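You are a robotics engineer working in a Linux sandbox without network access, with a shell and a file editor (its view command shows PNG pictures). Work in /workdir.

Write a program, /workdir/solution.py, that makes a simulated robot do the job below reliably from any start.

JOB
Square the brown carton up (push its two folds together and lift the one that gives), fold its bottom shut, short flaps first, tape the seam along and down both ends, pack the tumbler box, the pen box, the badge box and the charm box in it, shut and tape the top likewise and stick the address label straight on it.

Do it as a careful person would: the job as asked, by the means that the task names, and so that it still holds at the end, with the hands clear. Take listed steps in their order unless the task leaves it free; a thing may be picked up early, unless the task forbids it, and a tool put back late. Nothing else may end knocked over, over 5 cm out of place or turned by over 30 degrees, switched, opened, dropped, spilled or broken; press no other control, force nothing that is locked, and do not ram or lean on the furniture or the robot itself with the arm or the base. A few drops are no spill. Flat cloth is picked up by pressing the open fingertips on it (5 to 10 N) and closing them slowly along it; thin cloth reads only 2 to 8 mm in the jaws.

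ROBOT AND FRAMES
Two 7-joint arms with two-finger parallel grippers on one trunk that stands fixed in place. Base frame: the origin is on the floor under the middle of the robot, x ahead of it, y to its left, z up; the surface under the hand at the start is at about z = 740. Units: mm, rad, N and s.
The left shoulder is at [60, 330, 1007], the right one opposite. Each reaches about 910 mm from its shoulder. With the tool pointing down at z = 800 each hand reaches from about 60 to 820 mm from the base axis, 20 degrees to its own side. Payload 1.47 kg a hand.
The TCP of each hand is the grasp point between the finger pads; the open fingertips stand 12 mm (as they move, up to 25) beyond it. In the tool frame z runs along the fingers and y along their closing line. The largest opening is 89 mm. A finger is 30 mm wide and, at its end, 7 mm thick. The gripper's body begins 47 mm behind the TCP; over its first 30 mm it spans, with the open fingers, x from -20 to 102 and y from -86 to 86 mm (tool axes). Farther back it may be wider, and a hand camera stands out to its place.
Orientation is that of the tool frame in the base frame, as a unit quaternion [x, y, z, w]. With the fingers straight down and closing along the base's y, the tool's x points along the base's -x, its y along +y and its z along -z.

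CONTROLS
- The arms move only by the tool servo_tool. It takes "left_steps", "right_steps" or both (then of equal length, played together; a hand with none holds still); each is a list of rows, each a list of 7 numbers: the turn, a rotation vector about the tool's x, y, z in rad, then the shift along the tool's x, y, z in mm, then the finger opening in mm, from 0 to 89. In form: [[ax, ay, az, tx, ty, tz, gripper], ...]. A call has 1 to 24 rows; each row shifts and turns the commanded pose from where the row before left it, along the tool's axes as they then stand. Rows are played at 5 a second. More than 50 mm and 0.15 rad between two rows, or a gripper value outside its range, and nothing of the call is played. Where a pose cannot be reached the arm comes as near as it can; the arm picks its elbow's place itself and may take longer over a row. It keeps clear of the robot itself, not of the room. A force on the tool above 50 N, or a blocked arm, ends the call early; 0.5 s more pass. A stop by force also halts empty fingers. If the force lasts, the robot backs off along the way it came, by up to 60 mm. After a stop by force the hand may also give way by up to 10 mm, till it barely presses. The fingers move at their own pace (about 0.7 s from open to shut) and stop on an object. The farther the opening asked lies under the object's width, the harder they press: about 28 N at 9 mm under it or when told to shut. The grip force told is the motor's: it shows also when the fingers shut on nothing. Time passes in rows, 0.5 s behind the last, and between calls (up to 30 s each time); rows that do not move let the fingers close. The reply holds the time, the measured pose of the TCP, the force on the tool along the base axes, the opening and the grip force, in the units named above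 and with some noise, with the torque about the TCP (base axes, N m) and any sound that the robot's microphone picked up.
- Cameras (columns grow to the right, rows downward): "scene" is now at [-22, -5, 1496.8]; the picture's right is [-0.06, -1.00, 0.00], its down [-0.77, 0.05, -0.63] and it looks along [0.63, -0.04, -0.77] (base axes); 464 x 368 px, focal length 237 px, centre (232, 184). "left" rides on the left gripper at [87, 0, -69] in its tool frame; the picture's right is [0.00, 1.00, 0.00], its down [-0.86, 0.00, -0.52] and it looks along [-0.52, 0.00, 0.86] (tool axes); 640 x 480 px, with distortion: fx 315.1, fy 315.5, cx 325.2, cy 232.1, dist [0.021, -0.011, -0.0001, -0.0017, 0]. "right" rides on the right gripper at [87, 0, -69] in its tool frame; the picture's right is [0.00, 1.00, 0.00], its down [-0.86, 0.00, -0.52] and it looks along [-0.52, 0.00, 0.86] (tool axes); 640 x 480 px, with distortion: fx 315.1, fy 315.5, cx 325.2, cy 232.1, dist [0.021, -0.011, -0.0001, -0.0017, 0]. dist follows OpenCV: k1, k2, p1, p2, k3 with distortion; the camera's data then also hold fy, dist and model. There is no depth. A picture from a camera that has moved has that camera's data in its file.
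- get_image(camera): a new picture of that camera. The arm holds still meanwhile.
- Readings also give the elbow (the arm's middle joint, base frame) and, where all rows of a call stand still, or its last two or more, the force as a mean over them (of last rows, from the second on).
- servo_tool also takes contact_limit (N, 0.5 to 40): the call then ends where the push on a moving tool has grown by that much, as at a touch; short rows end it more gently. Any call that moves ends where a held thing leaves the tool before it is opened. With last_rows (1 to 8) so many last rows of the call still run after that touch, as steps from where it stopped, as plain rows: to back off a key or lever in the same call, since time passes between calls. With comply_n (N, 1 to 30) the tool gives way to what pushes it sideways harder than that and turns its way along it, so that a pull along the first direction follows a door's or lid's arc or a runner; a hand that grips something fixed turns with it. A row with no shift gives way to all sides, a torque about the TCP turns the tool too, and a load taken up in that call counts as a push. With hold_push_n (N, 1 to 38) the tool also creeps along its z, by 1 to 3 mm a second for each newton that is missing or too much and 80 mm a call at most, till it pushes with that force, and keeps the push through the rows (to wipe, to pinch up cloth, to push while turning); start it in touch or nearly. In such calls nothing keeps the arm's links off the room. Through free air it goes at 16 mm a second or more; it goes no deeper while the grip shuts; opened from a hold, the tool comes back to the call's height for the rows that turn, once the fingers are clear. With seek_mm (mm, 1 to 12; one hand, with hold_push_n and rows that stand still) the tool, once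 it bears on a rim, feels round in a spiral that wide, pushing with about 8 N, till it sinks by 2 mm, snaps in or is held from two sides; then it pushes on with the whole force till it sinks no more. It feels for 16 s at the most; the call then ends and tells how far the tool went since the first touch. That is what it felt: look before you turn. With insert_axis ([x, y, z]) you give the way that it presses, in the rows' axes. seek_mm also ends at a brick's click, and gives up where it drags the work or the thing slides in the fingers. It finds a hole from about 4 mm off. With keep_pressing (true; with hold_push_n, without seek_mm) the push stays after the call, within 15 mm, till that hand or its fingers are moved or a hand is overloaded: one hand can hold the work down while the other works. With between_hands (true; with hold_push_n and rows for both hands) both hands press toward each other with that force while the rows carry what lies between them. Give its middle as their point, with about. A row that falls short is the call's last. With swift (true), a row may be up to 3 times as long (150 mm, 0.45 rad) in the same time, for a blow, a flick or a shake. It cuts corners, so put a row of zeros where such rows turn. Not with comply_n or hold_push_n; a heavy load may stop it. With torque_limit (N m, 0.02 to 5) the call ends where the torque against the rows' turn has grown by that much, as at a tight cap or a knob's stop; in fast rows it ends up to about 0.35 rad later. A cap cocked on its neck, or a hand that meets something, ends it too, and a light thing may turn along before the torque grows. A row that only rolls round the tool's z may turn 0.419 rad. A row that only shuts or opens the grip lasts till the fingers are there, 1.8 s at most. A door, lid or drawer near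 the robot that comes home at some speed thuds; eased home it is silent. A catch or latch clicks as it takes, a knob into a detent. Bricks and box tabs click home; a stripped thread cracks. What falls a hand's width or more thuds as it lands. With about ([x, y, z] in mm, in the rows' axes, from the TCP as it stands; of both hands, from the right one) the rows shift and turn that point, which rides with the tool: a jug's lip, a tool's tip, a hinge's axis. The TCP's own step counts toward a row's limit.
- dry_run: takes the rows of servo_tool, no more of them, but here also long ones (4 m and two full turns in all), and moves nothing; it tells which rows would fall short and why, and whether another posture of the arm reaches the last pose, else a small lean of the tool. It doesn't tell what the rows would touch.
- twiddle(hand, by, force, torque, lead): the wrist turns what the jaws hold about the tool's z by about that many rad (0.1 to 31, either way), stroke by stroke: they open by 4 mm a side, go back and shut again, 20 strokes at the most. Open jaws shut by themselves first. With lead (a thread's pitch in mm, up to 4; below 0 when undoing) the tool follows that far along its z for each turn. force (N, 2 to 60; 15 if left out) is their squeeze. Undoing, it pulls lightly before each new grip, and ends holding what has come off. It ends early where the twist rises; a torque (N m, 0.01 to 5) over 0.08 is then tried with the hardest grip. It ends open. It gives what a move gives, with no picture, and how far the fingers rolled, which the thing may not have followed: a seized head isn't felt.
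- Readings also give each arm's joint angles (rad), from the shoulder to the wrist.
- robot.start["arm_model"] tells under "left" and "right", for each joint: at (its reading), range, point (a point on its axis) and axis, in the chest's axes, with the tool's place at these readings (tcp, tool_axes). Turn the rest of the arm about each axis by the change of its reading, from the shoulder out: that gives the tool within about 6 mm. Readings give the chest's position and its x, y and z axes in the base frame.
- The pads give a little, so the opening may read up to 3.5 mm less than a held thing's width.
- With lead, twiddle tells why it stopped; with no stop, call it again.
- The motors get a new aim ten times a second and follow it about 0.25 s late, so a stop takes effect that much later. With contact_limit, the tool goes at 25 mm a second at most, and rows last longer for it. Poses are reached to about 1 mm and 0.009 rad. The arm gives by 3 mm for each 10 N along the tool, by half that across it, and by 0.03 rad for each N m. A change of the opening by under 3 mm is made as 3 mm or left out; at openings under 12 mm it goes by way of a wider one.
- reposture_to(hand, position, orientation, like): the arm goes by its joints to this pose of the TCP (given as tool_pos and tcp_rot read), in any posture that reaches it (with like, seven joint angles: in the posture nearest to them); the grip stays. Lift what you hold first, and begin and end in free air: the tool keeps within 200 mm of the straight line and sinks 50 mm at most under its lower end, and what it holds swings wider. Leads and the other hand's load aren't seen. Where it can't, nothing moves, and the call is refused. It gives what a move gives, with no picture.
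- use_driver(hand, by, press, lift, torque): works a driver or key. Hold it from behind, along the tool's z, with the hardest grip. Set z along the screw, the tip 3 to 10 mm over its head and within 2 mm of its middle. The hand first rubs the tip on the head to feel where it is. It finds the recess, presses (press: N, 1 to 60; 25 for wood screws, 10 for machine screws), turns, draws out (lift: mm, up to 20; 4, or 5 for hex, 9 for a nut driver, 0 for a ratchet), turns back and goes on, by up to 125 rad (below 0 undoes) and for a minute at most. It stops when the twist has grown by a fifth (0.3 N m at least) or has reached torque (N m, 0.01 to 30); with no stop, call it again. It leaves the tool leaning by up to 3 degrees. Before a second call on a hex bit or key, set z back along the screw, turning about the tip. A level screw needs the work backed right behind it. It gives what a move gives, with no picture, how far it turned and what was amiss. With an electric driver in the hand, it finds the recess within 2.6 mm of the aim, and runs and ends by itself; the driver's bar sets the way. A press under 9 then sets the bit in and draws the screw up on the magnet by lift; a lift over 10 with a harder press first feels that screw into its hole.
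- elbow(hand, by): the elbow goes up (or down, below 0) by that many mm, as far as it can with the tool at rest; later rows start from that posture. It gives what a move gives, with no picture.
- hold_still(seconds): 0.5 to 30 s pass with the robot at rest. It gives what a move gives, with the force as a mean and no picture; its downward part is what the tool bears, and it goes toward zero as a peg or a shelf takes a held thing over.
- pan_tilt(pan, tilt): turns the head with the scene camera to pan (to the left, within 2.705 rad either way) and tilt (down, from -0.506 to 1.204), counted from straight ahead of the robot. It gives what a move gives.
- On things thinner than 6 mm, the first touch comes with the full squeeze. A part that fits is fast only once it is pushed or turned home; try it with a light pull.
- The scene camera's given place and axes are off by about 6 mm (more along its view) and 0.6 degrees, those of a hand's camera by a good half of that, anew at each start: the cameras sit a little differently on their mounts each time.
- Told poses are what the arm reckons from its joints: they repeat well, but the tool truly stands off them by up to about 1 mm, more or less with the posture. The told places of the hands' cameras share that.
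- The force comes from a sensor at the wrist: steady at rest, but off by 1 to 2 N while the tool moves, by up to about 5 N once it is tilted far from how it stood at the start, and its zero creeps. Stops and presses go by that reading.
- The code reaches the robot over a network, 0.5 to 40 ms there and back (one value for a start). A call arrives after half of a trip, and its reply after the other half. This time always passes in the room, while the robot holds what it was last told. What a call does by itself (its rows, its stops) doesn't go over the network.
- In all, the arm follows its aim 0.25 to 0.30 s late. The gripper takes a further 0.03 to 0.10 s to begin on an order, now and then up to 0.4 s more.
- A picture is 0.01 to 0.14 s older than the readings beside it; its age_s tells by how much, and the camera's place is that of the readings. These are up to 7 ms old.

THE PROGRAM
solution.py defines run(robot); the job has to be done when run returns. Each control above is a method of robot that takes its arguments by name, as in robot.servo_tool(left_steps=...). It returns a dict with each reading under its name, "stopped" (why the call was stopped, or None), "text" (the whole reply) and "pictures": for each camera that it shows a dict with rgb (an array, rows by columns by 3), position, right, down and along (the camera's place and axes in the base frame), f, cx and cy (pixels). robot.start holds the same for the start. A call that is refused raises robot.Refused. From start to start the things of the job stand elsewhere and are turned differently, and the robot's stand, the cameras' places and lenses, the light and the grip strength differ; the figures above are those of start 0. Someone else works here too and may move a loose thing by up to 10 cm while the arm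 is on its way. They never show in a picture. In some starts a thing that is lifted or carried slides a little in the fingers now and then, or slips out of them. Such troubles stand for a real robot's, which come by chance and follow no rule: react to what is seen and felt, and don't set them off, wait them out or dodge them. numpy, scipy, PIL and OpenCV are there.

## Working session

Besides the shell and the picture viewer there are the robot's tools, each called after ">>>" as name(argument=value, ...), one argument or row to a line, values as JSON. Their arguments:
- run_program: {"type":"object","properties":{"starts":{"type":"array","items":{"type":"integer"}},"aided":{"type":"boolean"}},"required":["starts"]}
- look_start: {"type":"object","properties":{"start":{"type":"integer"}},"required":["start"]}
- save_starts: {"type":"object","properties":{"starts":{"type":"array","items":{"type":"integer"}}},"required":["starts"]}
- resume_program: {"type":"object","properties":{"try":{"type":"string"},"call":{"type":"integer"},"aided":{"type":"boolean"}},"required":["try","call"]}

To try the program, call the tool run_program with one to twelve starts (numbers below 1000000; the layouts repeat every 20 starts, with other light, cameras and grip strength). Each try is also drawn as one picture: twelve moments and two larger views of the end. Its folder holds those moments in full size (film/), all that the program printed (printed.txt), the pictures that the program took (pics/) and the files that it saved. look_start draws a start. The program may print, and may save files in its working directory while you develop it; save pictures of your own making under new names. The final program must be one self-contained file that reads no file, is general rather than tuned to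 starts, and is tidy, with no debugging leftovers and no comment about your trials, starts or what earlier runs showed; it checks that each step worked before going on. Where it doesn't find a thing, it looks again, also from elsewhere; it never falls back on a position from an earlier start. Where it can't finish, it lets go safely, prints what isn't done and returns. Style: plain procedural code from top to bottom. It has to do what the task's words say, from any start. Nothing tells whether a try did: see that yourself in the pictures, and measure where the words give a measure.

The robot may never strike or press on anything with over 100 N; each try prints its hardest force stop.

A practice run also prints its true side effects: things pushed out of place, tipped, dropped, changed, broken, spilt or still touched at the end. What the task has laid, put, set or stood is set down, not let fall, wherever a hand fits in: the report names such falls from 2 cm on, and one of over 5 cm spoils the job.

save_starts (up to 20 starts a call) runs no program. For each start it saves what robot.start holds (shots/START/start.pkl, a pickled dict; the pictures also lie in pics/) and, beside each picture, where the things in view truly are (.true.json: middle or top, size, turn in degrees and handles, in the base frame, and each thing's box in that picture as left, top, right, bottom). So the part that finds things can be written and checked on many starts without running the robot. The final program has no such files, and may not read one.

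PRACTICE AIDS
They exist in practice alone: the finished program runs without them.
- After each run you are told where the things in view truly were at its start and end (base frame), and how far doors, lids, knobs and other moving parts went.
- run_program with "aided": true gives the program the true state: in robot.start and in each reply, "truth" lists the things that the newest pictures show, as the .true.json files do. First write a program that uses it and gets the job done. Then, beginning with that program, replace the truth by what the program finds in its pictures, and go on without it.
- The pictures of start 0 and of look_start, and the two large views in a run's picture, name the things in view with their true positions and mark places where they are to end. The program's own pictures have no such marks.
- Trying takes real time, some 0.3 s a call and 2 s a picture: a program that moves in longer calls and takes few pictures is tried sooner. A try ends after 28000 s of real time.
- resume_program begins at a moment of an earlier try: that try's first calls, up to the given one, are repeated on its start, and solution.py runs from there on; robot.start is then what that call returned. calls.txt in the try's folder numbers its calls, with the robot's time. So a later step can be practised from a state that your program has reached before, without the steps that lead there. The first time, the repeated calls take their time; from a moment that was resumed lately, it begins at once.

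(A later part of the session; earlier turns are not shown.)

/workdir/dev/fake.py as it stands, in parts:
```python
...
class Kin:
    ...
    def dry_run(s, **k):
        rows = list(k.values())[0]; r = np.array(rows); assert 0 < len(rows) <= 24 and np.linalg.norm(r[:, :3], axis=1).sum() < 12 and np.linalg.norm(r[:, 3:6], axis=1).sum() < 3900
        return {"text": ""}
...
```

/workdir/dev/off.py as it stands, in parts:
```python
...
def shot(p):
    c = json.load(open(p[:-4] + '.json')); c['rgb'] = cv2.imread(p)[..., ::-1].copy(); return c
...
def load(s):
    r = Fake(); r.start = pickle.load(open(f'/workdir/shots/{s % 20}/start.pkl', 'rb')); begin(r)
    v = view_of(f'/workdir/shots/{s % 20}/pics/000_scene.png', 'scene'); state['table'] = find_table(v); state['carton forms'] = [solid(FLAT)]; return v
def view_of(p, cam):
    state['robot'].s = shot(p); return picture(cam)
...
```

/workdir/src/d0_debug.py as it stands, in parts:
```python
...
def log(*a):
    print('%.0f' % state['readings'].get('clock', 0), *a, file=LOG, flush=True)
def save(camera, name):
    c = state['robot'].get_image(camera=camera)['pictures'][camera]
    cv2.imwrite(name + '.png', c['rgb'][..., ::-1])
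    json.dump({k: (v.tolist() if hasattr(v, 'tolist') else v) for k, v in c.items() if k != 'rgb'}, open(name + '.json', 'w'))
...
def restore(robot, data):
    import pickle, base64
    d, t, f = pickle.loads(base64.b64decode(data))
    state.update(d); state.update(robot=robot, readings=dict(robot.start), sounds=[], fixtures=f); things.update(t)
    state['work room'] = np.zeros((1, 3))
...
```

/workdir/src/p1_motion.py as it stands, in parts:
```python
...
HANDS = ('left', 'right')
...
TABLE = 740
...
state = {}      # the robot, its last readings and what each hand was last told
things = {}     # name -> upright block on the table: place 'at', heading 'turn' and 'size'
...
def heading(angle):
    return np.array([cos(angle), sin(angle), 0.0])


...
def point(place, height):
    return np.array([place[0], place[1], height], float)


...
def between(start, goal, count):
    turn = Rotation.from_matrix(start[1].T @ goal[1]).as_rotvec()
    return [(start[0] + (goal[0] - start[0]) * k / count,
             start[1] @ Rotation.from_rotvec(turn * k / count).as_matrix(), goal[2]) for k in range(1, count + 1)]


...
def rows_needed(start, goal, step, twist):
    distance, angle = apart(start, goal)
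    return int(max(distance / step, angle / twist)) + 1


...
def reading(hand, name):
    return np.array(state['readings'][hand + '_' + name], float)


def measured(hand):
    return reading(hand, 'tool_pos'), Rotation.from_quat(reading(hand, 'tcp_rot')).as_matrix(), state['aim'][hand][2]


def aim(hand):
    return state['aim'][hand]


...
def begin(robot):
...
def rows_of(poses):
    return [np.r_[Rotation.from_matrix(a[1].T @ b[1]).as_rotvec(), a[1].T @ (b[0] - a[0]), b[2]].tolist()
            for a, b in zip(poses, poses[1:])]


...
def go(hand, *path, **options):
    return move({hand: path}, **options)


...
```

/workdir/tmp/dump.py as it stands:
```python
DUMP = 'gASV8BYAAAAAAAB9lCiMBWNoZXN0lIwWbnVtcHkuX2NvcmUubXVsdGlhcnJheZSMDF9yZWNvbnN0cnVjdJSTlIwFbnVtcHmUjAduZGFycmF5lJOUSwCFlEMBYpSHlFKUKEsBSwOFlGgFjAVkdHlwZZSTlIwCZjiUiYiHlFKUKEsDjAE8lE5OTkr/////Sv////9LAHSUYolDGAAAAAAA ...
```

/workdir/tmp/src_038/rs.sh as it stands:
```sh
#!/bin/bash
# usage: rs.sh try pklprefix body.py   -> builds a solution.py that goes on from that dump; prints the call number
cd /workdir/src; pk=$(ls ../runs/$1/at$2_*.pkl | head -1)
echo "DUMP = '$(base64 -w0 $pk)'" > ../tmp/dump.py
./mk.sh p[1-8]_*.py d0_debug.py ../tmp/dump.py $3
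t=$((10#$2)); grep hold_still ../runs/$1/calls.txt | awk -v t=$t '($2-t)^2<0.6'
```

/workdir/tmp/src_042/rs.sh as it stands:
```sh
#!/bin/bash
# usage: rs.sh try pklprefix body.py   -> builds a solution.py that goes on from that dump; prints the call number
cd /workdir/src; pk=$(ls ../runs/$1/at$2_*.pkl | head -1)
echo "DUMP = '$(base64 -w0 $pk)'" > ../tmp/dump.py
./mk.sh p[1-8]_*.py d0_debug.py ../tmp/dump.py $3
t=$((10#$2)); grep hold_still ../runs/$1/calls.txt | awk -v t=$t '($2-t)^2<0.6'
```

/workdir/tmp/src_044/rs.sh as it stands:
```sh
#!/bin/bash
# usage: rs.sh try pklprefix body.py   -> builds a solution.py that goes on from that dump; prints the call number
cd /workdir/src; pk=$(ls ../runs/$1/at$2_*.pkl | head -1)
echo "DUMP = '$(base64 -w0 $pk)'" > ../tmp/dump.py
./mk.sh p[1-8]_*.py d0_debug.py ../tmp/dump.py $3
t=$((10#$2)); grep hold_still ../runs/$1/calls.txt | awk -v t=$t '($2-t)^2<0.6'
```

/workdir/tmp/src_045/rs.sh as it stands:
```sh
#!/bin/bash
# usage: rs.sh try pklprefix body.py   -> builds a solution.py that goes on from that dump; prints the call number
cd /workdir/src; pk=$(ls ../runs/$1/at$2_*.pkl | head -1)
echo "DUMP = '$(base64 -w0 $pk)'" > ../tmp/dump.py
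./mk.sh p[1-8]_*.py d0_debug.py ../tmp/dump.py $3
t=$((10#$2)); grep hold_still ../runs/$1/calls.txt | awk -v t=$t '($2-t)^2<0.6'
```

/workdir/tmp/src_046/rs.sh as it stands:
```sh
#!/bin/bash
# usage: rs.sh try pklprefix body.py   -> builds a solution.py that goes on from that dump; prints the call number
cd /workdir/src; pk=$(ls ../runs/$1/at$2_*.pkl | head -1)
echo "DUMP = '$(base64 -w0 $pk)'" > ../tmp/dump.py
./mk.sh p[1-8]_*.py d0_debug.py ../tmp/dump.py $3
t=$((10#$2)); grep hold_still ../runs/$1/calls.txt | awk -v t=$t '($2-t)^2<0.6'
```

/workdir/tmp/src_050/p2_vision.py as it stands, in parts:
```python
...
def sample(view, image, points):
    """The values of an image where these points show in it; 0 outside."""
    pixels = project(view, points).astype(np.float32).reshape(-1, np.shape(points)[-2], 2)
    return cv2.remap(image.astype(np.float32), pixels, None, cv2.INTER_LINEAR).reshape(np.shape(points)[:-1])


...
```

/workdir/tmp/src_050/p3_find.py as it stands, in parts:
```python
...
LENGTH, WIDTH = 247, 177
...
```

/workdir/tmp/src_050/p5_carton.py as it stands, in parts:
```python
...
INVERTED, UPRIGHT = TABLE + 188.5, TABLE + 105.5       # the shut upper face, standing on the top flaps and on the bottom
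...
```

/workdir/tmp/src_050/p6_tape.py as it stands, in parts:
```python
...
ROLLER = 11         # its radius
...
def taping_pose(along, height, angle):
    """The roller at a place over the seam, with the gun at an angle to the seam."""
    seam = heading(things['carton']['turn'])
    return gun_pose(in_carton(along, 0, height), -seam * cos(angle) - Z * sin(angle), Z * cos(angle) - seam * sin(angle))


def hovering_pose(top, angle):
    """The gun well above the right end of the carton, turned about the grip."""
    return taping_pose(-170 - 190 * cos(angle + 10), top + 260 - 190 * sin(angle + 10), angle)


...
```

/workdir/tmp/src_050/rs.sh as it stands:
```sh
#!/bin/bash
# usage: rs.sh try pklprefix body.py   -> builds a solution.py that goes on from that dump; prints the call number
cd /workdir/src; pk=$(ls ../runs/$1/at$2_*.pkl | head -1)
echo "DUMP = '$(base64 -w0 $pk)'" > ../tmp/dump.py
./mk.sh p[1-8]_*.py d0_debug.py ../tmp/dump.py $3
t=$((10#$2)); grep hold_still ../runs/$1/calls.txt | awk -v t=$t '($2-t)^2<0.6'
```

```bash
cd /workdir/runs && for d in 046_* 050_*; do echo "$d $(grep -h 'SPOT.*carton' $d/log.txt | sed -n 8p | cut -c1-60)"; grep -h "lift_gun" $d/log.txt | grep -v "==" | cut -c1-120 | head -4; done 2>/dev/null | head -130
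```

```text
046_start100 286 SPOT v13 carton [ 504.9 -232.4] -61.8 form 0 clear true 
404 back_off<lift_gun r [349  56 948] F[ 1.5  1.2 -4.2] w22.0 g28  
406 back_off<lift_gun r [ 346   63 1086] F[ 1.3  1.4 -4.2] w22.0 g28  
409 lift_gun<tape_seam r [ 583 -382 1188] F[ 0.9  1.2 -4. ] w22.0 g28  
558 back_off<lift_gun r [344  43 951] F[ 1.6  1.4 -4.3] w22.0 g28  
046_start101 217 SPOT v13 carton [ 498.9 -209.1] 118.7 form 0 clear true 
421 back_off<lift_gun r [330  74 951] F[ 1.   1.2 -4.3] w22.0 g28  
422 back_off<lift_gun r [ 326   80 1089] F[ 0.8  1.1 -4.3] w22.0 g28 : snap 
426 lift_gun<tape_seam r [ 579 -356 1190] F[ 0.   0.9 -4.8] w22.0 g28  
923 back_off<lift_gun r [328  71 867] F[ 0.6  1.1 -4.6] w22.0 g28  
046_start102 233 SPOT v14 carton [ 472.8 -202. ] 120.2 form 0 clear true 
342 back_off<lift_gun r [308  81 951] F[-0.3  0.1 -3.6] w22.0 g28  
343 back_off<lift_gun r [ 303   87 1088] F[-0.2 -0.1 -3.8] w22.0 g28 : snap 
347 lift_gun<tape_seam r [ 556 -351 1190] F[ 0.   0.5 -3.7] w22.0 g27  
046_start103 199 SPOT v11 carton [ 507.  -230.2] 120.3 form 0 clear true 
419 back_off<lift_gun r [334  50 951] F[ 0.7  0.6 -5.7] w22.0 g28  
420 back_off<lift_gun r [ 330   56 1088] F[ 0.3  1.  -5.9] w22.0 g28 : snap 
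424 lift_gun<tape_seam r [ 585 -379 1190] F[-0.1  1.6 -5.6] w22.0 g28  
1004 back_off<lift_gun r [342  55 868] F[ 0.1  1.6 -6.5] w22.0 g28  
046_start104 268 SPOT v13 carton [ 499.6 -229.3] 117.5 form 0 clear true 
383 back_off<lift_gun r [348  62 952] F[-0.2 -0.6 -4.6] w21.8 g28  
385 back_off<lift_gun r [ 344   67 1089] F[-0.5 -1.  -4.9] w21.8 g27 : snap 
389 lift_gun<tape_seam r [ 576 -381 1190] F[-0.1 -0.2 -4.9] w21.8 g28  
881 back_off<lift_gun r [335  52 867] F[-0.7 -0.2 -5.2] w21.8 g28  
046_start105 78 SPOT v14 carton [ 367.9 -136.7] 77.7 form 0 UNCLEAR 
408 back_off<lift_gun r [325 101 950] F[ 0.1 -1.2 -4.1] w22.1 g28  
409 back_off<lift_gun r [ 323  103 1006] F[-0.4 -0.9 -4.3] w22.1 g28  STOP the right arm fell short
410 lift_gun<tape_seam r [ 323  103 1006] F[-0.1 -1.  -4.3] w22.1 g28  STOP the right arm fell short
414 lift_gun<tape_seam r [ 570 -334 1188] F[ 0.5 -1.1 -4.6] w22.1 g28 : snap 
046_start106 281 SPOT v14 carton [ 522.8 -227.8] 117.5 form 0 clear true 
396 back_off<lift_gun r [370  63 951] F[-0.2 -1.4 -2.6] w22.1 g28  
397 back_off<lift_gun r [ 367   69 1089] F[-0.6 -0.8 -2.7] w22.1 g28 : snap 
401 lift_gun<tape_seam r [ 599 -380 1190] F[-0.3  0.  -2.9] w22.1 g28  
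960 back_off<lift_gun r [356  55 868] F[ 0.  -1.4 -2.4] w22.1 g28  
046_start107 246 SPOT v11 carton [ 503.1 -229.4] -60.9 form 0 clear true 
363 back_off<lift_gun r [345  57 950] F[ 0.1  0.5 -4.1] w22.0 g28  
366 back_off<lift_gun r [ 340   64 1088] F[ 0.  -0.1 -3.8] w22.0 g28 : snap 
370 lift_gun<tape_seam r [ 583 -379 1191] F[ 0.4  0.3 -4.1] w22.0 g27  
867 back_off<lift_gun r [331  48 867] F[ 0.4  1.3 -4.2] w22.0 g28  
046_start108 272 SPOT v13 carton [ 514.9 -216.3] 119.0 form 0 clear true 
382 back_off<lift_gun r [356  70 950] F[-1.5  1.4 -4. ] w22.1 g28  
383 back_off<lift_gun r [ 352   77 1088] F[-1.3  1.5 -4.2] w22.1 g28 : snap 
387 lift_gun<tape_seam r [ 594 -366 1190] F[-1.2  1.1 -4. ] w22.1 g27  
919 back_off<lift_gun r [348  70 868] F[-1.2  1.3 -3.9] w22.1 g28  
046_start109 
046_start111 238 SPOT v11 carton [ 469.8 -231.3] 119.5 form 0 clear true 
348 back_off<lift_gun r [308  53 950] F[-0.5  0.4 -3.7] w22.1 g28  
350 back_off<lift_gun r [ 304   59 1089] F[-0.5  0.7 -4. ] w22.1 g28 : snap 
353 lift_gun<tape_seam r [ 552 -382 1190] F[ 0.2  1.  -4. ] w22.1 g28  
890 back_off<lift_gun r [309  54 868] F[-0.3  0.2 -3.7] w22.1 g28  
046_start112 291 SPOT v14 carton [ 499.9 -230.4] 120.6 form 0 clear true 
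410 back_off<lift_gun r [332  52 952] F[ 0.1 -0.1 -3.4] w22.4 g20  
412 back_off<lift_gun r [ 328   58 1089] F[ 0.1  0.  -3.4] w22.0 g20 : snap 
415 lift_gun<tape_seam r [ 584 -378 1190] F[ 0.3  0.6 -3.2] w22.0 g20  
913 back_off<lift_gun r [329  49 867] F[ 0.3 -0.3 -3.8] w22.4 g20  
050_start102 238 SPOT v14 carton [ 485.1 -232.7] 119.7 form 0 clear true 
350 back_off<lift_gun r [324  50 950] F[-0.2  0.  -3.7] w22.0 g28  
351 back_off<lift_gun r [ 329   40 1067] F[-0.6  0.1 -3.5] w22.0 g27 : snap 
355 lift_gun<tape_seam r [ 567 -381 1191] F[ 0.  -0.1 -3.4] w22.0 g28  
934 back_off<lift_gun r [317  50 867] F[-0.3 -0.1 -3.5] w22.0 g28  
050_start103 244 SPOT v13 carton [ 500.4 -230.3] 119.3 form 0 clear true 
459 back_off<lift_gun r [335  47 950] F[ 0.3  1.  -5.7] w22.0 g28  
462 back_off<lift_gun r [ 339   38 1067] F[-0.1  1.  -5.8] w22.0 g27 : snap 
465 lift_gun<tape_seam r [ 584 -381 1189] F[-0.2  0.5 -5.6] w22.0 g28  
1112 back_off<lift_gun r [341  53 868] F[-0.2  1.5 -6.8] w22.0 g28  
050_start105 80 SPOT v14 carton [ 369.1 -136.3] 77.3 form 0 UNCLEAR 
416 back_off<lift_gun r [317 103 951] F[-0.3 -1.  -4.6] w22.1 g28  
418 back_off<lift_gun r [318 101 972] F[-0.1 -1.  -4.6] w22.1 g28  STOP the right arm fell short
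418 lift_gun<tape_seam r [318 101 972] F[-0.3 -0.9 -4.4] w22.1 g28  STOP the right arm fell short
423 lift_gun<tape_seam r [ 567 -325 1190] F[ 0.  -1.2 -4.3] w22.1 g28 : rip, snap 
050_start106 276 SPOT v13 carton [ 525.6 -230.9] -61.3 form 0 clear true 
389 back_off<lift_gun r [369  53 947] F[-0.4 -1.4 -2.6] w22.1 g28  
390 back_off<lift_gun r [ 373   44 1064] F[-0.9 -0.9 -3.6] w22.1 g28  
394 lift_gun<tape_seam r [ 604 -380 1191] F[-0.2 -0.2 -4.2] w22.1 g28 : snap 
050_start109 297 SPOT v16 carton [ 493.6 -232.6] 118.5 form 0 clear true 
411 back_off<lift_gun r [336  54 955] F[ 3.6 -0.2  7.1] w33.2 g26  
413 back_off<lift_gun r [ 341   44 1069] F[ 0.4  1.7 -3.1] w22.0 g26  
417 lift_gun<tape_seam r [ 573 -382 1184] F[-0.2  1.6 -4.3] w22.0 g26  
610 back_off<lift_gun r [ 463    0 1111] F[1.2 0.8 6.7] w22.0 g25  STOP the right arm fell short
050_start113 196 SPOT v13 carton [ 501.4 -227.6] -61.3 form 0 clear true 
404 back_off<lift_gun r [344  52 949] F[ 0.2 -0.5 -3.9] w22.0 g23  
405 back_off<lift_gun r [ 349   42 1066] F[ 0.6 -0.5 -3.8] w22.0 g24 : snap 
408 lift_gun<tape_seam r [ 583 -381 1189] F[ 0.3  0.  -4.2] w22.0 g23  
050_start114 220 SPOT v11 carton [ 521.9 -229.8] -62.2 form 0 clear true 
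430 back_off<lift_gun r [372  46 950] F[ 0.2  0.2 -4.3] w22.0 g28  
432 back_off<lift_gun r [ 376   37 1067] F[ 0.   0.1 -4.7] w22.0 g28 : snap 
435 lift_gun<tape_seam r [ 605 -391 1189] F[ 0.   0.4 -4.5] w22.0 g28  
1016 back_off<lift_gun r [352  50 868] F[-0.2  0.8 -5.3] w22.0 g28  
050_start115 243 SPOT v11 carton [ 507.1 -235.5] -60.5 form 0 clear true 
359 back_off<lift_gun r [347  48 950] F[-0.2 -1.4 -3.8] w22.0 g29  
360 back_off<lift_gun r [ 352   37 1067] F[-0.2 -1.2 -3.7] w22.0 g28 : snap 
364 lift_gun<tape_seam r [ 588 -385 1190] F[-0.4 -0.7 -3.6] w22.0 g28  
872 back_off<lift_gun r [308  33 868] F[ 0.1  0.  -3.8] w22.0 g28  
050_start116 246 SPOT v11 carton [ 500.5 -231.1] 119.7 form 0 clear true 
360 back_off<lift_gun r [339  51 951] F[ 0.4  0.3 -4.1] w21.9 g28  
362 back_off<lift_gun r [ 343   42 1067] F[ 0.6  0.4 -4.2] w21.9 g28 : snap 
365 lift_gun<tape_seam r [ 582 -380 1190] F[ 0.4  0.6 -3.8] w21.9 g28  
898 back_off<lift_gun r [340  54 867] F[ 0.6  0.6 -3.8] w21.9 g28  
050_start117 258 SPOT v11 carton [ 500.2 -230.8] 120.2 form 0 clear true 
372 back_off<lift_gun r [337  50 951] F[-0.1 -1.1 -0.3] w22.3 g26  
374 back_off<lift_gun r [ 342   40 1068] F[ 0.2 -1.1 -0.2] w22.1 g26 : snap 
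377 lift_gun<tape_seam r [ 583 -379 1190] F[-0.4 -0.8 -1.6] w22.1 g26  
898 back_off<lift_gun r [338  52 866] F[ 0.1 -1.2 -0.4] w22.1 g26  
050_start118 214 SPOT v14 carton [ 525.6 -192.3] 118.5 form 0 clear true 
439 back_off<lift_gun r [356 106 952] F[ 0.  -0.1 -4.4] w22.9 g27  
440 back_off<lift_gun r [357 104 970] F[-0.3 -0.4 -4.1] w22.0 g28  STOP the right arm fell short
441 lift_gun<tape_seam r [356 104 970] F[-0.1 -0.4 -4.2] w22.0 g28  STOP the right arm fell short
445 lift_gun<tape_seam r [ 602 -327 1186] F[-0.2  0.1 -4.4] w22.0 g28  
050_start119 162 SPOT v13 carton [ 548.8 -198. ] 98.0 form 0 clear 
```

```bash
cd /workdir && diff tmp/src_046/p6_tape.py src/p6_tape.py; sed -n 1,200p dev/fake.py
```

```text
7a8
> BRIDGING_POSTURE = np.array([0.7, 0.2, 0.15, 1.9, 0.15, 0.5, -0.3])        # the left elbow high, clear of the right wrist
58c59
<     return [taping_pose(along + 18 * away, height + 15 * (not away), angle), taping_pose(along + 25 * away, top + 90, angle)]
---
>     return [taping_pose(along + 16 * away, height + 15 * (not away), angle), taping_pose(along + 16 * away, top + 45, max(angle, 20))]
130a132
>     take_posture('left', path[0], BRIDGING_POSTURE)
212,213c214,215
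<             go('right', shifted(aim('right'), 120 * Z))
<         go('right', taping_pose(min(along, -60), top + 90, angle), hovering_pose(top, 60))
---
>             go('right', shifted(aim('right'), 40 * Z))
>         go('right', taping_pose(min(along, -60), top + 90, max(angle, 20)), hovering_pose(top, 60))
228c230
<     if tape_share(find_carton(), [in_carton(along, 0, top) for along in range(-110, 111, 10)]) < 0.7:
---
>     if tape_share(find_carton(), [in_carton(along, 0, top) for along in range(-110, 111, 10)]) < 0.85:
233c235
<         if tape_share(look(hand, tail[-1], 260, 45, aside), tail) < 0.7:
---
>         if tape_share(look(hand, tail[-1], 260, 45, aside), tail) < 0.85:
251c253,258
<         keep_gun_at_home()
---
>         try:
>             keep_gun_at_home()
>         except RuntimeError as trouble:
>             if has_gun():
>                 raise
>             print('The tape gun is not back in its place: %s.' % trouble)
exec(open('world.py').read())
import copy, traceback
REAL = dict(globals())
class Kin:
    class Refused(Exception): pass
    def __init__(s, start):
        s.start = start; s.q = {h: np.array(start[h + '_joint angles'], float)[None] for h in HANDS}; s.w = {h: 89 for h in HANDS}; s.t = 0; s.cmd = {}
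    def reply(s):
        r = {'stopped': None, 'text': '', 'clock': s.t}
        for h in HANDS:
            p, a, j, _ = arm_chain(h, s.q[h])
            r.update({h + '_tool_pos': p[0], h + '_tcp_rot': Rotation.from_matrix(a[0]).as_quat(), h + '_joint angles': s.q[h][0], h + '_elbow': j[0, 3],
                      h + '_contact_force': np.zeros(3), h + '_width': s.w[h], h + '_finger_force': 20})
        return r
    def servo_tool(s, left_steps=None, right_steps=None, **k):
        for h, rows in (('left', left_steps), ('right', right_steps)):
            if not rows: continue
            assert len(rows) <= 24
            p, a, _, _ = arm_chain(h, s.q[h]); p, a = p[0], a[0]
            for r in rows:
                assert np.linalg.norm(r[:3]) <= 0.15 and np.linalg.norm(r[3:6]) <= 50 and 0 <= r[6] <= 89, r
                p = p + a @ r[3:6]; a = a @ Rotation.from_rotvec(r[:3]).as_matrix(); s.w[h] = r[6]
                s.q[h], miss, _ = solve_arm(h, (p, a), s.q[h], 4)
        s.t += 0.2 * len(left_steps or right_steps) + 0.6
        return s.reply()
    def elbow(s, hand, by): return s.reply()
    def dry_run(s, **k):
        rows = list(k.values())[0]; r = np.array(rows); assert 0 < len(rows) <= 24 and np.linalg.norm(r[:, :3], axis=1).sum() < 12 and np.linalg.norm(r[:, 3:6], axis=1).sum() < 3900
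        return {"text": ""}
    def hold_still(s, seconds): s.t += seconds; return s.reply()
    def reposture_to(s, hand, position, like, orientation): s.q[hand] = np.array(like)[None]; s.t += 4; print('P' + hand[0], end=' '); return s.reply()
_move = move
def move(paths, *a, **k):
    r = _move(paths, *a, **k)
    if r: print('[%s: %s]' % ('<'.join(f.name for f in traceback.extract_stack()[-2:-6:-1] if f.name != 'go'), r), end=' ')
    return r
_cp = change_posture
def change_posture(*a):
    n = len(a[2]); r = _cp(*a)
    if len(a[2]) == n: r0, r = r, 'no posture'
    else: r0 = r
    if r and 'no posture' in r: print('[%s: %s]' % ('<'.join(f.name for f in traceback.extract_stack()[-3:-6:-1]), r), end=' ')
    if r and 'no posture' in r and os.environ.get('V'):
        hand, path, _ = a; print('\n  at', aim(hand)[0], reading(hand, 'joint angles'), 'clear now %.0f' % clearance([aim(hand)], others(), state['load'][hand]), 'to', path[0][0], len(path))
        height = max(TABLE + max(170, things['carton']['size'][2]) + 100, TABLE + 100 + np.linalg.norm(np.reshape(state['load'][hand], (-1, 3)), axis=1).max(initial=0))
        print('  path alone %.2f' % max(postures_for(hand, path, 200)[1], default=-9))
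        for entry in [raised(hand, path[0], height), raised(hand, (np.array([380, 400 * SIDE[hand], height]), *path[0][1:]), height)]:
            q, sc = postures_for(hand, way_over(hand, entry, path[0]) + path[1:]); print('  entry', entry[0], len(q), (sc > 0.05).sum(), 'best %.2f' % max(sc, default=-9), 'swing', sorted(round(swing_room(hand, x)) for x in q[sc > 0.05])[-4:])
    return r0
def picture(c): return None
def spot(view, name): return dict(copy.deepcopy(things[name]), clear=True, form=0) if name != 'carton' else dict(things[name], size=np.array(state['carton forms'][0][0], float), clear=True, form=0)
def find_flat_carton():
    if 'goal' in state: things['carton'] = state.pop('goal')
    state['carton forms'] = [solid(FLAT)]; find('carton')
_pd = plan_drag
def plan_drag(c): w, p = _pd(c); state['goal'] = w[-1]; print('drag', end=' '); return w, p
def holds(h, w): return True
def has_gun(): return True
_sl = swing_like
def swing_like(*a):
    r = _sl(*a)
    if not r: print('[no room<%s]' % sys._getframe(1).f_code.co_name, reading(a[0], 'joint angles'), aim(a[0])[0].round(), [round(swing_room(a[0], solve_arm(a[0], shifted(a[1], h * Z), a[2][None], 30)[0][0])) for h in (0, 100, 200)], end=' ')
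    return r
def push_on(*a): return PUSH if sys._getframe(1).f_code.co_name == 'roll' else 0
def tape_share(*a): return 1
def sample(*a): return np.array([99])
def coloured(*a): return 0
def match(view, name, shapes, at, turns): return dict(at=at, turn=turns[0], seen=1)
def bear_down(h, pose, n): go(h, pose); return 0
def lower(h, pose): go(h, pose); return 0
def force(h):
    n = sys._getframe(1).f_code.co_name, sys._getframe(2).f_code.co_name
    return -5 * heading(things['carton']['turn']) if 'raise_fold' in n else 10 * SIDE[h] * Y if 'turn_carton' in n else np.zeros(3)
def survey(): [park(h) for h in HANDS]
_carry = carry
def carry(name, hand, *a): print('%s:%s' % (hand[0], name[:3]), *([a[0], a[1]['at'][:2], round(a[1]['turn'])] if os.environ.get('B') else []), end=' '); return _carry(name, hand, *a)
_begin = begin
FAKE = dict(globals())
for s in map(int, sys.argv[1:]):
    DROOP = 12 * (s % 2); begin = _begin
    globals().update({n: REAL[n] for n in ('picture', 'spot', 'sample', 'coloured', 'match')}); world(s); globals().update({n: FAKE[n] for n in ('picture', 'spot', 'sample', 'coloured', 'match')}); t0 = time.time(); k = Kin(state['robot'].start); state['robot'] = k; state['readings'].update(k.reply()); state['aim'] = {h: (*measured(h)[:2], 89) for h in HANDS}
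    for key in ('gun home', 'roller at', 'goal', 'carton held'): state.pop(key, None)
    def begin(r): pass
    print(s, end=': '); run(k); print('   sim %.0f cpu %.0f' % (k.t, time.time() - t0), flush=True)
```

```bash
cd /workdir/runs && ls 050_start105 | grep pkl; awk '$2>405 && $2<425' 050_start105/calls.txt | cut -c1-150; cat ../dev/b3.py; tail -30 050_start105/log.txt | cut -c1-200
```

```text
at0043_survey.pkl
at0045_choose_work_place.pkl
at0138_square_up.pkl
at0215_stand_carton.pkl
at0299_fold_flaps.pkl
at0463_tape_seam.pkl
192 406.0 s servo_tool
193 407.2 s servo_tool
194 407.9 s servo_tool
195 408.7 s servo_tool
196 409.5 s servo_tool
197 410.3 s servo_tool
198 411.4 s servo_tool
199 412.6 s servo_tool
200 413.4 s servo_tool
201 414.5 s servo_tool
202 415.7 s servo_tool
203 417.5 s servo_tool
204 418.2 s servo_tool
205 422.6 s servo_tool

OFF = False
def standing_plan(name, box):
    for hand, side in itertools.product(HANDS, (0, 180)):
        toward = heading(box['turn'] + side); L = box['size'][0]
        grasp = (side, -45, 21 - L / 2); edge = box['at'] + toward * L / 2
        place, axes, opening = grip_on(box, grasp, -9); place = place + (box['size'][2] / 2 - max(4, box['size'][2] - 32) - 10.6) * Z * (box['size'][2] > 40)
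        turns = [spin(np.cross(Z, toward), a) for a in range(0, 91, 15)]
        arc = [(edge + t @ (place - edge), t @ axes, opening) for t in turns]
        path = [opened(p, opening + 31) for p in (over(arc[0]), *arc, over(arc[-1]))]
        end = block(edge + toward * box['size'][2] / 2, box['turn'], box['size'][::-1])
        if is_free(name, end) and clearance(path, others(name)) > 8 and reachable(hand, path): return hand, path, arc, end
def stand_up(name):
    box = things[name]
    grasps = [g for g in grasps_of(box) if g[2] == 0 and grip_room('left', name, box, g) > 5 and reachable('left', grip_path(box, g))]
    for x, y, t in itertools.product((400, 450, 500, 550), (220, 150, 80), (0, 45, 90, 135)):
        goal = block((x, y), t, box['size'])
        if is_free(name, goal) and standing_plan(name, goal):
            grasp = next((g for g in grasps if grip_room('left', name, goal, g) > 8 and reachable('left', grip_path(goal, g))), None)
            if grasp: break
    else: return log('cannot stand', name)
    if OFF: return print(goal, grasp)
    carry(name, 'left', grasp, goal, TABLE + 70, 18); find(name)
    hand, path, arc, end = standing_plan(name, things[name]); opening = arc[0][2]
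    make_way(hand, *path); insist(travel(hand, *path)); go(hand, path[1], contact_limit=8); set_jaws(hand, opening)
    go(hand, *arc, step=10, twist=4); set_jaws(hand, opening + 31); back_off(hand, over(aim(hand)))
    things[name] = end; find(name); return True
lay_flat = traced(lay_flat)
def run(robot):
    begin(robot); survey(); choose_work_place(); state['work room'] = np.zeros((1, 3))
    for name in ('tumbler box', 'pen box'):
        if stand_up(name):
            print(name, things[name]['size'])
            for _ in range(3):
                if things[name]['size'][2] > 60: lay_flat(name)
            print(name, things[name]['size'])
    let_go()
655 POSTURE left [-0.7 -0.5  1.8  2.1  2.3 -0.3  1.5] [ 0.6 -0.6 -0.7  2.3  2.7 -1.   2.1] 
662 change_posture<change_posture r [ 498 -183 1140] F[ 0.1 -0.8  0. ] w88.7  
662 POSTURE right [ 2.7 -0.9 -2.4  0.7  3.1 -1.7 -2.1] [ 0.7 -0.4 -0.3  2.1 -0.2  1.   0.1] 
662 SPOT v29 carton [ 546.7 -167.3] -27.3 form 0 clear true [ 548.  -166.5  876. ] 153.0 kbf=90 ktf=1 kw=90 fbf=90 lbf=90 ltf=-0 lw=90 rbf=90 rw=90
662 == turn_carton
668 change_posture<change_posture l [392 -86 885] F[0.4 0.2 0. ] w45.2  
668 POSTURE left [ 0.6 -0.6 -0.7  2.3  2.7 -1.   2.1] [-0.8 -0.9  1.9  2.2  2.5  0.   1.6] 
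685 change_posture<change_posture r [ 639 -279  939] F[ 0.6 -0.8  0.5] w45.2  STOP the right arm fell short
685    joints [[2.79, -1.22, -2.1, 0.51, -0.33, 2.06, 0.96]] [array([ 702.4, -247.9,  886.1])] 8]
685 POSTURE right [ 0.7 -0.4 -0.3  2.1 -0.2  1.   0.1] [ 2.8 -1.2 -2.1  0.5 -0.3  2.1  1. ] the right arm fell short
686 change_posture<change_posture r [ 579 -273 1029] F[ 0.7 -0.7  0. ] w45.2  
703 change_posture<change_posture r [ 638 -276  939] F[ 0.4 -0.3  0.3] w45.2  STOP the right arm fell short
703    joints [[2.82, -1.25, -2.07, 0.45, -0.37, 2.09, 0.96]] [array([ 702.4, -247.9,  886.1])] 8]
703 POSTURE right [ 2.8 -1.2 -2.1  0.5 -0.3  2.1  1. ] [ 2.8 -1.2 -2.1  0.5 -0.4  2.1  1. ] the right arm fell short
704 change_posture<change_posture r [ 578 -271 1028] F[ 0.3 -0.4  0.5] w45.2  
722 change_posture<change_posture r [ 640 -278  940] F[ 0.2 -0.6  0.5] w45.2  STOP the right arm fell short
722    joints [[2.83, -1.27, -2.03, 0.4, -0.41, 2.11, 0.96]] [array([ 702.4, -247.9,  886.1])] 8]
722 POSTURE right [ 2.8 -1.2 -2.1  0.5 -0.4  2.1  1. ] [ 2.8 -1.3 -2.   0.4 -0.4  2.1  1. ] the right arm fell short
724 change_posture<change_posture r [ 580 -272 1028] F[ 0.5 -0.5  0.5] w45.2  
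742 change_posture<change_posture r [ 640 -277  939] F[ 0.2 -1.   0.2] w45.2  STOP the right arm fell short
742    joints [[2.83, -1.26, -2.05, 0.42, -0.39, 2.1, 0.97]] [array([ 702.4, -247.9,  886.1])] 8]
742 POSTURE right [ 2.8 -1.3 -2.   0.4 -0.4  2.1  1. ] [ 2.8 -1.3 -2.1  0.4 -0.4  2.1  1. ] the right arm fell short
742 RAISED turn_carton RuntimeError('a move was stopped: the right arm fell short') 
742 RAISED flip_carton RuntimeError('a move was stopped: the right arm fell short') 
742 == let_go
744 back_off<let_go l [ 391  -87 1020] F[ 0.3  0.3 -0.5] w45.2  
748 change_posture<change_posture l [ 330  460 1020] F[0.2 0.3 0. ] w45.2  
748 POSTURE left [-0.7 -0.4  1.8  2.1  2.3 -0.4  1.5] [ 0.6 -0.6 -0.7  2.3  2.7 -1.   2.1] 
750 back_off<let_go r [ 579 -271 1020] F[ 0.5 -0.8 -0.1] w45.2  
754 travel<park r [ 329 -580 1020] F[ 0.7 -0.7  0.1] w45.2  
```

```bash
cd /workdir && cat > dev/b5.py <<'EOF'

def run(robot):
    begin(robot); restore(robot, DUMP); state['aim'] = {h: (None, None, 0) for h in HANDS}; state['aim'] = {h: measured(h) for h in HANDS}
    top = INVERTED; things['carton']['size'][2] = top - TABLE
    state['load']['right'] = np.zeros((1, 3))
    end = LENGTH / 2 + ROLLER
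    log('AT', aim('right')[0], taping_pose(end, top - 48, 12)[0], reading('right', 'joint angles').round(2).tolist(), reading('right', 'elbow'), reading('left', 'elbow'))
    cands = {}
    for out in (0, 6, 12, 18):
        for ang in (12, 20, 30):
            cands['out%d up ang%d' % (out, ang)] = [taping_pose(end + out, top - 48, 12), taping_pose(end + out, top + 45, ang)]
        cands['retrace %d' % out] = [taping_pose(end + out, top - 48, 12), taping_pose(end + out, top - 6, 12), taping_pose(end + out, top + 3, 22), taping_pose(end + out - 4, top + 22, 32), taping_pose(100, top + 50, 50)]
    for name, path in cands.items():
        poses = [aim('right')]
        for g in path: poses += between(poses[-1], g, rows_needed(poses[-1], g, 12, 5))
        t = robot.dry_run(right_steps=rows_of(poses)[:24])['text']
        log(name, len(poses) - 1, t[:420].replace('\n', ' | '))
    save('scene', 'sc')
    for stage in ((end + 2, top - 48, 12), (end + 2, top - 34, 12), (end + 2, top - 20, 12), (end + 2, top - 6, 12), (end + 2, top + 3, 22), (end - 2, top + 22, 32), (100, top + 50, 50)):
        go('right', taping_pose(*stage), step=6, twist=3); log('   ', reading('right', 'joint angles').round(2).tolist(), reading('right', 'elbow'))
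    go('right', taping_pose(-60, top + 90, 50), hovering_pose(top, 60))
EOF
cd src && ./rs.sh 050_start105 0299 ../dev/b5.py
```

```text
undefined Spy line 1829
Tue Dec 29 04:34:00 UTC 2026
133 298.6 s hold_still
```

>>> resume_program(
  try="050_start105",
  call=201,
  aided=true,
)

```text
start 105: the program ran to its end; ended at 428 s after 25 calls; force stops 0; side effects: oc carton back bottom is still touched; oc gun is still touched; picture: runs/052_start105/film.png
truly, at the start (base frame, mm): brown carton middle [455.0, -76.0, 742.0], turned -118.0 degrees; tumbler box middle [501.0, 340.0, 768.0], turned -20.0 degrees; brown carton inside top [416.0, -55.0, 828.0], turned -118.0 degrees; pen box middle [405.0, 222.0, 752.0], turned 21.0 degrees; badge box middle [619.0, 63.0, 755.0], turned 91.0 degrees; charm box middle [675.0, 208.0, 752.0], turned -177.0 degrees; address label middle [571.0, 189.0, 830.0], turned -78.0 degrees; brown carton back wall middle [374.0, -226.0, 752.0], turned to 178.0 degrees (shut 90.0, open 0.0); brown carton back top flap middle [457.0, -271.0, 752.0], turned to 0.0 degrees (shut 90.0, open 0.0); brown carton left wall middle [471.0, -46.0, 749.0], turned to 2.0 degrees (shut 90.0, open 0.0); brown carton front top flap middle [537.0, -121.0, 742.0], turned to 0.0 degrees (shut 90.0, open 0.0); brown carton left top flap middle [551.0, -88.0, 749.0], turned to 0.0 degrees (shut 90.0, open 0.0); brown carton back bottom flap middle [291.0, -181.0, 752.0], turned to 0.0 degrees (shut 90.0, open 0.0); brown carton front bottom flap middle [372.0, -32.0, 742.0], turned to 0.0 degrees (shut 90.0, open 0.0); brown carton left bottom flap middle [392.0, -3.0, 749.0], turned to 0.0 degrees (shut 90.0, open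 0.0); label block middle [571.0, 189.0, 785.0], turned -78.0 degrees
truly, at the end (base frame, mm): brown carton middle [418.0, -228.0, 876.0], turned -58.0 degrees; tumbler box middle [501.0, 340.0, 768.0], turned -20.0 degrees; brown carton inside top [492.0, -183.0, 921.0], turned -58.0 degrees; pen box middle [405.0, 222.0, 752.0], turned 21.0 degrees; badge box middle [619.0, 63.0, 755.0], turned 91.0 degrees; charm box middle [675.0, 208.0, 752.0], turned -177.0 degrees; address label middle [571.0, 189.0, 830.0], turned -78.0 degrees; blue tape gun middle [585.0, -362.0, 1168.0], turned -61.0 degrees; brown carton left bottom flap middle [450.0, -116.0, 923.0], turned to 90.0 degrees (shut 90.0, open 0.0); brown carton back bottom flap middle [529.0, -161.0, 927.0], turned to 90.3 degrees (shut 90.0, open 0.0); brown carton left wall middle [428.0, -79.0, 876.0], turned to 89.6 degrees (shut 90.0, open 0.0); brown carton back wall middle [566.0, -138.0, 876.0], turned to 90.4 degrees (shut 90.0, open 0.0); brown carton front bottom flap middle [454.0, -206.0, 927.0], turned to 90.2 degrees (shut 90.0, open 0.0); brown carton left top flap middle [428.0, -79.0, 786.0], turned to -0.0 degrees (shut 90.0, open 0.0); brown carton right bottom flap middle [533.0, -250.0, 923.0], turned to 90.0 degrees (shut 90.0, open 0.0); brown carton right wall middle [556.0, -287.0, 876.0], turned to 89.6 degrees (shut 90.0, open 0.0)
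truly, parts that move: brown carton back wall turns from 90 (shut) to 0 (open) degrees: 178 at the start, 48.9 to 178 on the way, 90.4 at the end; brown carton back top flap turns from 90 (shut) to 0 (open) degrees: 0 at the start, 0 to 2.6 on the way, 1.9 at the end; brown carton left wall turns from 90 (shut) to 0 (open) degrees: 2 at the start, 2 to 131.1 on the way, 89.6 at the end; brown carton front top flap turns from 90 (shut) to 0 (open) degrees: 0 at the start, -0.6 to 1.1 on the way, 0.1 at the end; brown carton left top flap turns from 90 (shut) to 0 (open) degrees: 0 at the start, 0 to 0 on the way, -0 at the end; brown carton back bottom flap turns from 90 (shut) to 0 (open) degrees: 0 at the start, 0 to 90.3 on the way, 90.3 at the end; brown carton front bottom flap turns from 90 (shut) to 0 (open) degrees: 0 at the start, 0 to 90.3 on the way, 90.2 at the end; brown carton left bottom flap turns from 90 (shut) to 0 (open) degrees: 0 at the start, 0 to 105 on the way, 90 at the end
```

```bash
cd /workdir; cut -c1-330 runs/052_start105/log.txt
```

```text
411 AT [329.1  80.4 952.9] [324.4  89.7 952.1] [1.66, 0.31, -0.18, 2.17, -1.35, 1.48, 1.08] [  55.9 -191.  1270.2] [ 193.9  291.2 1269.9]
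411 out0 up ang12 9 every row is in reach
411 out0 up ang20 11 every row is in reach
411 out0 up ang30 14 every row is in reach
411 retrace 0 23 every row is in reach
411 out6 up ang12 10 every row is in reach
411 out6 up ang20 12 every row is in reach
411 out6 up ang30 15 every row is in reach
411 retrace 6 24 every row is in reach
411 out12 up ang12 10 right hand would fall short: row 6, 7, 8, 9, 10 (row 6: the arm would meet the other arm; short by 9.0 mm and 0.0 rad; no clear posture reaches the last pose from here; it does with the tool turned by [0.07, 0.244, 0.035] rad about the base axes)
411 out12 up ang20 12 every row is in reach
411 out12 up ang30 15 every row is in reach
411 retrace 12 25 right hand would fall short: row 6 (row 6: the arm would meet the other arm; short by 4.0 mm and 0.0 rad; another posture of the arm reaches the last pose)
411 out18 up ang12 11 right hand would fall short: row 5, 6, 7, 8, 9, 10, 11 (row 5: the arm would meet the other arm; short by 7.0 mm and 0.0 rad; no clear posture reaches the last pose from here; it does with the tool turned by [0.07, 0.244, 0.035] rad about the base axes)
411 out18 up ang20 13 right hand would fall short: row 6, 7, 8, 9, 10, 11, 12, 13 (row 6: the arm would meet the other arm; short by 12.0 mm and 0.017 rad; another posture of the arm reaches the last pose)
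411 out18 up ang30 16 every row is in reach
411 retrace 18 26 right hand would fall short: row 5, 6, 7 (row 5: the arm would meet the other arm; short by 5.0 mm and 0.0 rad; another posture of the arm reaches the last pose)
413 run<<module> r [327  86 951] F[ 0.  -1.3 -4.4] w22.1  
413     [1.66, 0.36, -0.18, 2.12, -1.32, 1.52, 1.04] [  54.9 -178.  1263.1]
414 run<<module> r [327  86 965] F[ 0.  -1.1 -4. ] w22.1  
414     [1.67, 0.33, -0.17, 2.12, -1.33, 1.53, 1.02] [  55.  -184.9 1267.1]
416 run<<module> r [327  86 979] F[-0.1 -1.1 -4.5] w22.1  
416     [1.67, 0.3, -0.17, 2.11, -1.33, 1.55, 0.99] [  56.1 -193.  1271.1]
417 run<<module> r [327  87 992] F[-0.1 -0.9 -4.5] w22.1  
417     [1.67, 0.28, -0.17, 2.11, -1.33, 1.56, 0.96] [  55.9 -199.9 1274.9]
419 run<<module> r [ 335   74 1032] F[-0.2 -0.9 -4.2] w22.1  
419     [1.64, 0.1, -0.17, 2.16, -1.3, 1.48, 0.94] [  63.9 -250.1 1294. ]
421 run<<module> r [ 346   55 1077] F[ 0.1 -1.3 -4.8] w22.1  
421     [1.6, -0.09, -0.18, 2.19, -1.27, 1.41, 0.91] [  69.1 -306.  1304. ]
425 run<<module> r [ 384  -13 1144] F[-0.2 -1.1 -4.4] w22.1 : snap 
425     [1.56, -0.47, -0.31, 2.28, -1.22, 1.26, 0.81] [  75.  -418.  1290.9]
428 run<<module> r [ 562 -331 1198] F[ 0.1 -0.7 -4.1] w22.1  
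```

```bash
cd /workdir && cat dev/off.py | head -60; grep -n "gun" runs/050_start113/log.txt | tail -22 | cut -c1-170; ls runs/050_start113/ | tr '\n' ' '; python3 - <<'EOF'
import json,glob
f=sorted(glob.glob('/workdir/shots/0/pics/*.true.json'))[0]
for t in json.load(open(f)):
    if 'gun' in str(t)[:80]: print(t)
EOF
```

```text
import json, glob, sys, time, pickle, os
for f in sorted(glob.glob('/workdir/src/p[1-8]_*.py')): exec(open(f).read())
np.set_printoptions(precision=1, suppress=True, linewidth=200)
def shot(p):
    c = json.load(open(p[:-4] + '.json')); c['rgb'] = cv2.imread(p)[..., ::-1].copy(); return c
class Fake:
    def get_image(self, camera): return {'pictures': {camera: self.s}}
def load(s):
    r = Fake(); r.start = pickle.load(open(f'/workdir/shots/{s % 20}/start.pkl', 'rb')); begin(r)
    v = view_of(f'/workdir/shots/{s % 20}/pics/000_scene.png', 'scene'); state['table'] = find_table(v); state['carton forms'] = [solid(FLAT)]; return v
def view_of(p, cam):
    state['robot'].s = shot(p); return picture(cam)
def hand_from_camera(p, hand):
    c = shot(p); C = np.column_stack([[0, 1, 0], [-0.8554, 0, -0.518], [-0.518, 0, 0.8554]])
    R = np.column_stack([c['right'], c['down'], c['along']]) @ C.T
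    state['readings'][hand + '_tool_pos'] = c['position'] - R @ CAMERA_AT; state['readings'][hand + '_tcp_rot'] = Rotation.from_matrix(R).as_quat()
    state['readings'][HANDS[hand == 'left'] + '_tool_pos'] = [330, -520 * SIDE[hand] - 60, 1020]
def truth(s):
    return {t['name']: t for f in glob.glob('/workdir/shots/%d/pics/*.true.json' % s) for t in json.load(open(f))['things']}
def overlay(v, shape, at, turn, im=None):
    if im is None: im = np.clip(cv2.cvtColor(cv2.merge([v['hue'], v['saturation'], v['value']]), cv2.COLOR_HSV2BGR) * 200, 0, 255).astype(np.uint8)
    m = silhouette(v, shape, at, turn); im[cv2.morphologyEx(m, cv2.MORPH_GRADIENT, np.ones((2, 2))) > 0] = (0, 0, 255); return im
229:432 SPOT v21 gun None true [523.0, -718.0, 768.0] 37.0
231:435 SPOT v22 gun None true [524.0, -719.0, 767.0] 37.0
233:437 SPOT v23 gun None 
235:440 SPOT v24 gun None 
237:442 SPOT v25 gun None true [520.0, -716.0, 768.0] 37.0
239:446 SPOT v26 gun [ 572.8 -777.2] 54.5 form 0 UNCLEAR true [520.0, -716.0, 767.0] 37.0
241:449 SPOT v27 gun None true [520.0, -716.0, 767.0] 37.0
242:449 RAISED keep_gun_at_home RuntimeError('the gun was not found') 
407:768 == take_gun
409:771 SPOT v42 gun None 
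410:771 SPOT v43 gun [ 422.2 -598.8] 19.3 form 0 UNCLEAR true [432.0, -638.0, 767.0] 21.0
412:774 SPOT v44 gun None true [432.0, -639.0, 767.0] 21.0
414:779 SPOT v45 gun None true [431.0, -637.0, 767.0] 21.0
416:782 SPOT v46 gun None true [430.0, -636.0, 767.0] 21.0
418:784 SPOT v47 gun [ 489.3 -713.3] 46.7 form 0 UNCLEAR 
420:788 SPOT v48 gun None true [429.0, -633.0, 767.0] 20.0
422:792 SPOT v49 gun [ 260.4 -686.4] 200.8 form 0 clear true [428.0, -633.0, 767.0] 20.0
424:796 SPOT v50 gun None true [427.0, -631.0, 767.0] 20.0
426:800 SPOT v51 gun None true [426.0, -632.0, 767.0] 20.0
428:803 SPOT v52 gun None true [425.0, -630.0, 767.0] 20.0
429:803 RAISED take_gun RuntimeError('the gun was not found') 
430:803 RAISED tape_seam RuntimeError('the gun was not found') 
at0033_survey.pkl at0035_choose_work_place.pkl at0134_square_up.pkl at0204_stand_carton.pkl at0294_fold_flaps.pkl at0464_tape_seam.pkl at0515_flip_carton.pkl at0551_pack.pkl at0602_pack.pkl at0637_pack.pkl at0668_pack.pkl at0671_pack_boxes.pkl at0752_fold_flaps.pkl calls.txt film film.png log.txt pics printed.txt solution.py v01.json v01.png v02.json v02.png v03.json v03.png v04.json v04.png v05.json v05.png v06.json v06.png v07.json v07.png v08.json v08.png v09.json v09.png v10.json v10.png v11.json v11.png v12.json v12.png v13.json v13.png v14.json v14.png v15.json v15.png v16.json v16.png v17.json v17.png v18.json v18.png v19.json v19.png v20.json v20.png v21.json v21.png v22.json v22.png v23.json v23.png v24.json v24.png v25.json v25.png v26.json v26.png v27.json v27.png v28.json v28.png v29.json v29.png v30.json v30.png v31.json v31.png v32.json v32.png v33.json v33.png v34.json v34.png v35.json v35.png v36.json v36.png v37.json v37.png v38.json v38.png v39.json v39.png v40.json v40.png v41.json v41.png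 v42.json v42.png v43.json v43.png v44.json v44.png v45.json v45.png v46.json v46.png v47.json v47.png v48.json v48.png v49.json v49.png v50.json v50.png v51.json v51.png v52.json v52.png 
```

```bash
cd /workdir/dev && sed -n 215,228p ../runs/050_start113/log.txt | cut -c1-150; cat > g14.py <<'EOF'
exec(open('off.py').read())
load(13)
out = []
for n, at, turn in (('v19', (526, -721), 38), ('v20', (525, -720), 38), ('v43', (432, -638), 21), ('v49', (428, -633), 20)):
    p = '/workdir/runs/050_start113/%s.png' % n; c = shot(p); v = view_of(p, c['camera']); print(n, c['camera'], np.round(c['position']))
    xs, ys = np.meshgrid(np.arange(-180, 180, .5), np.arange(90, -90, -.5))
    pts = point(at, TABLE + 45) + xs[..., None] * heading(turn) + ys[..., None] * heading(turn + 90)
    im = np.dstack([sample(v, v[k], pts) for k in ('hue', 'saturation', 'value')]).astype(np.float32)
    im = np.clip(cv2.cvtColor(im, cv2.COLOR_HSV2BGR) * 220, 0, 255).astype(np.uint8)
    for x in range(-150, 151, 50): cv2.line(im, (2 * (x + 180), 0), (2 * (x + 180), 360), (0, 200, 0), 1)
    for y in range(-50, 51, 50): cv2.line(im, (0, 2 * (90 - y)), (720, 2 * (90 - y)), (0, 200, 0), 1)
    out.append(im)
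cv2.imwrite('../tmp/m.png', np.vstack([np.hstack(out[:2]), np.hstack(out[2:])]))
EOF
python3 g14.py
```

```text
413 SWING right [ 1.4 -1.1 -0.9  2.1 -1.4  1.  -0. ] [-0.7 -0.4  0.   2.5  0.9  0.6  1.8] True
415 travel<lay_gun_down r [ 539 -673 1002] F[0.8 0.  0.1] w22.0 g0  
416 lay_gun_down<tape_seam r [ 540 -672  978] F[-0.1 -0.4  0.1] w0.0 g18 : thud STOP stopped in row 1 (right hand): the held thing left the tool; the 
417 set_jaws<release r [ 540 -672  978] F[ 0.2 -0.3  0. ] w55.9 g0  
418 back_off<lay_gun_down r [ 526 -673  993] F[ 0.4 -0.5 -0.2] w55.9 g0  
419 back_off<lay_gun_down r [ 526 -673  993] F[ 0.3 -0.5  0. ] w55.9 g0  
421 back_off<tape_seam l [ 529 -118 1054] F[ 0.3 -0.3  0.2] w0.0  
421 == keep_gun_at_home
426 travel<look r [ 540 -626 1032] F[ 0.  -0.2 -0.3] w88.9 g0  
426 SPOT v18 gun None true [526.0, -721.0, 767.0] 38.0
426 SPOT v19 gun [ 492.5 -668.8] 47.3 form 0 UNCLEAR true [526.0, -721.0, 767.0] 38.0
428 travel<look r [ 452 -637 1032] F[ 0.1 -0.5  0.1] w88.9 g0  
428 SPOT v20 gun None true [525.0, -719.0, 767.0] 38.0
432 travel<look l [ 604  113 1031] F[ 0.1 -0.1 -0.6] w88.5  
v19 scene [ -27.   -8. 1491.]
v20 right [ 491. -668. 1130.]
v43 scene [ -27.   -7. 1491.]
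v49 right [ 400. -278. 1130.]
```

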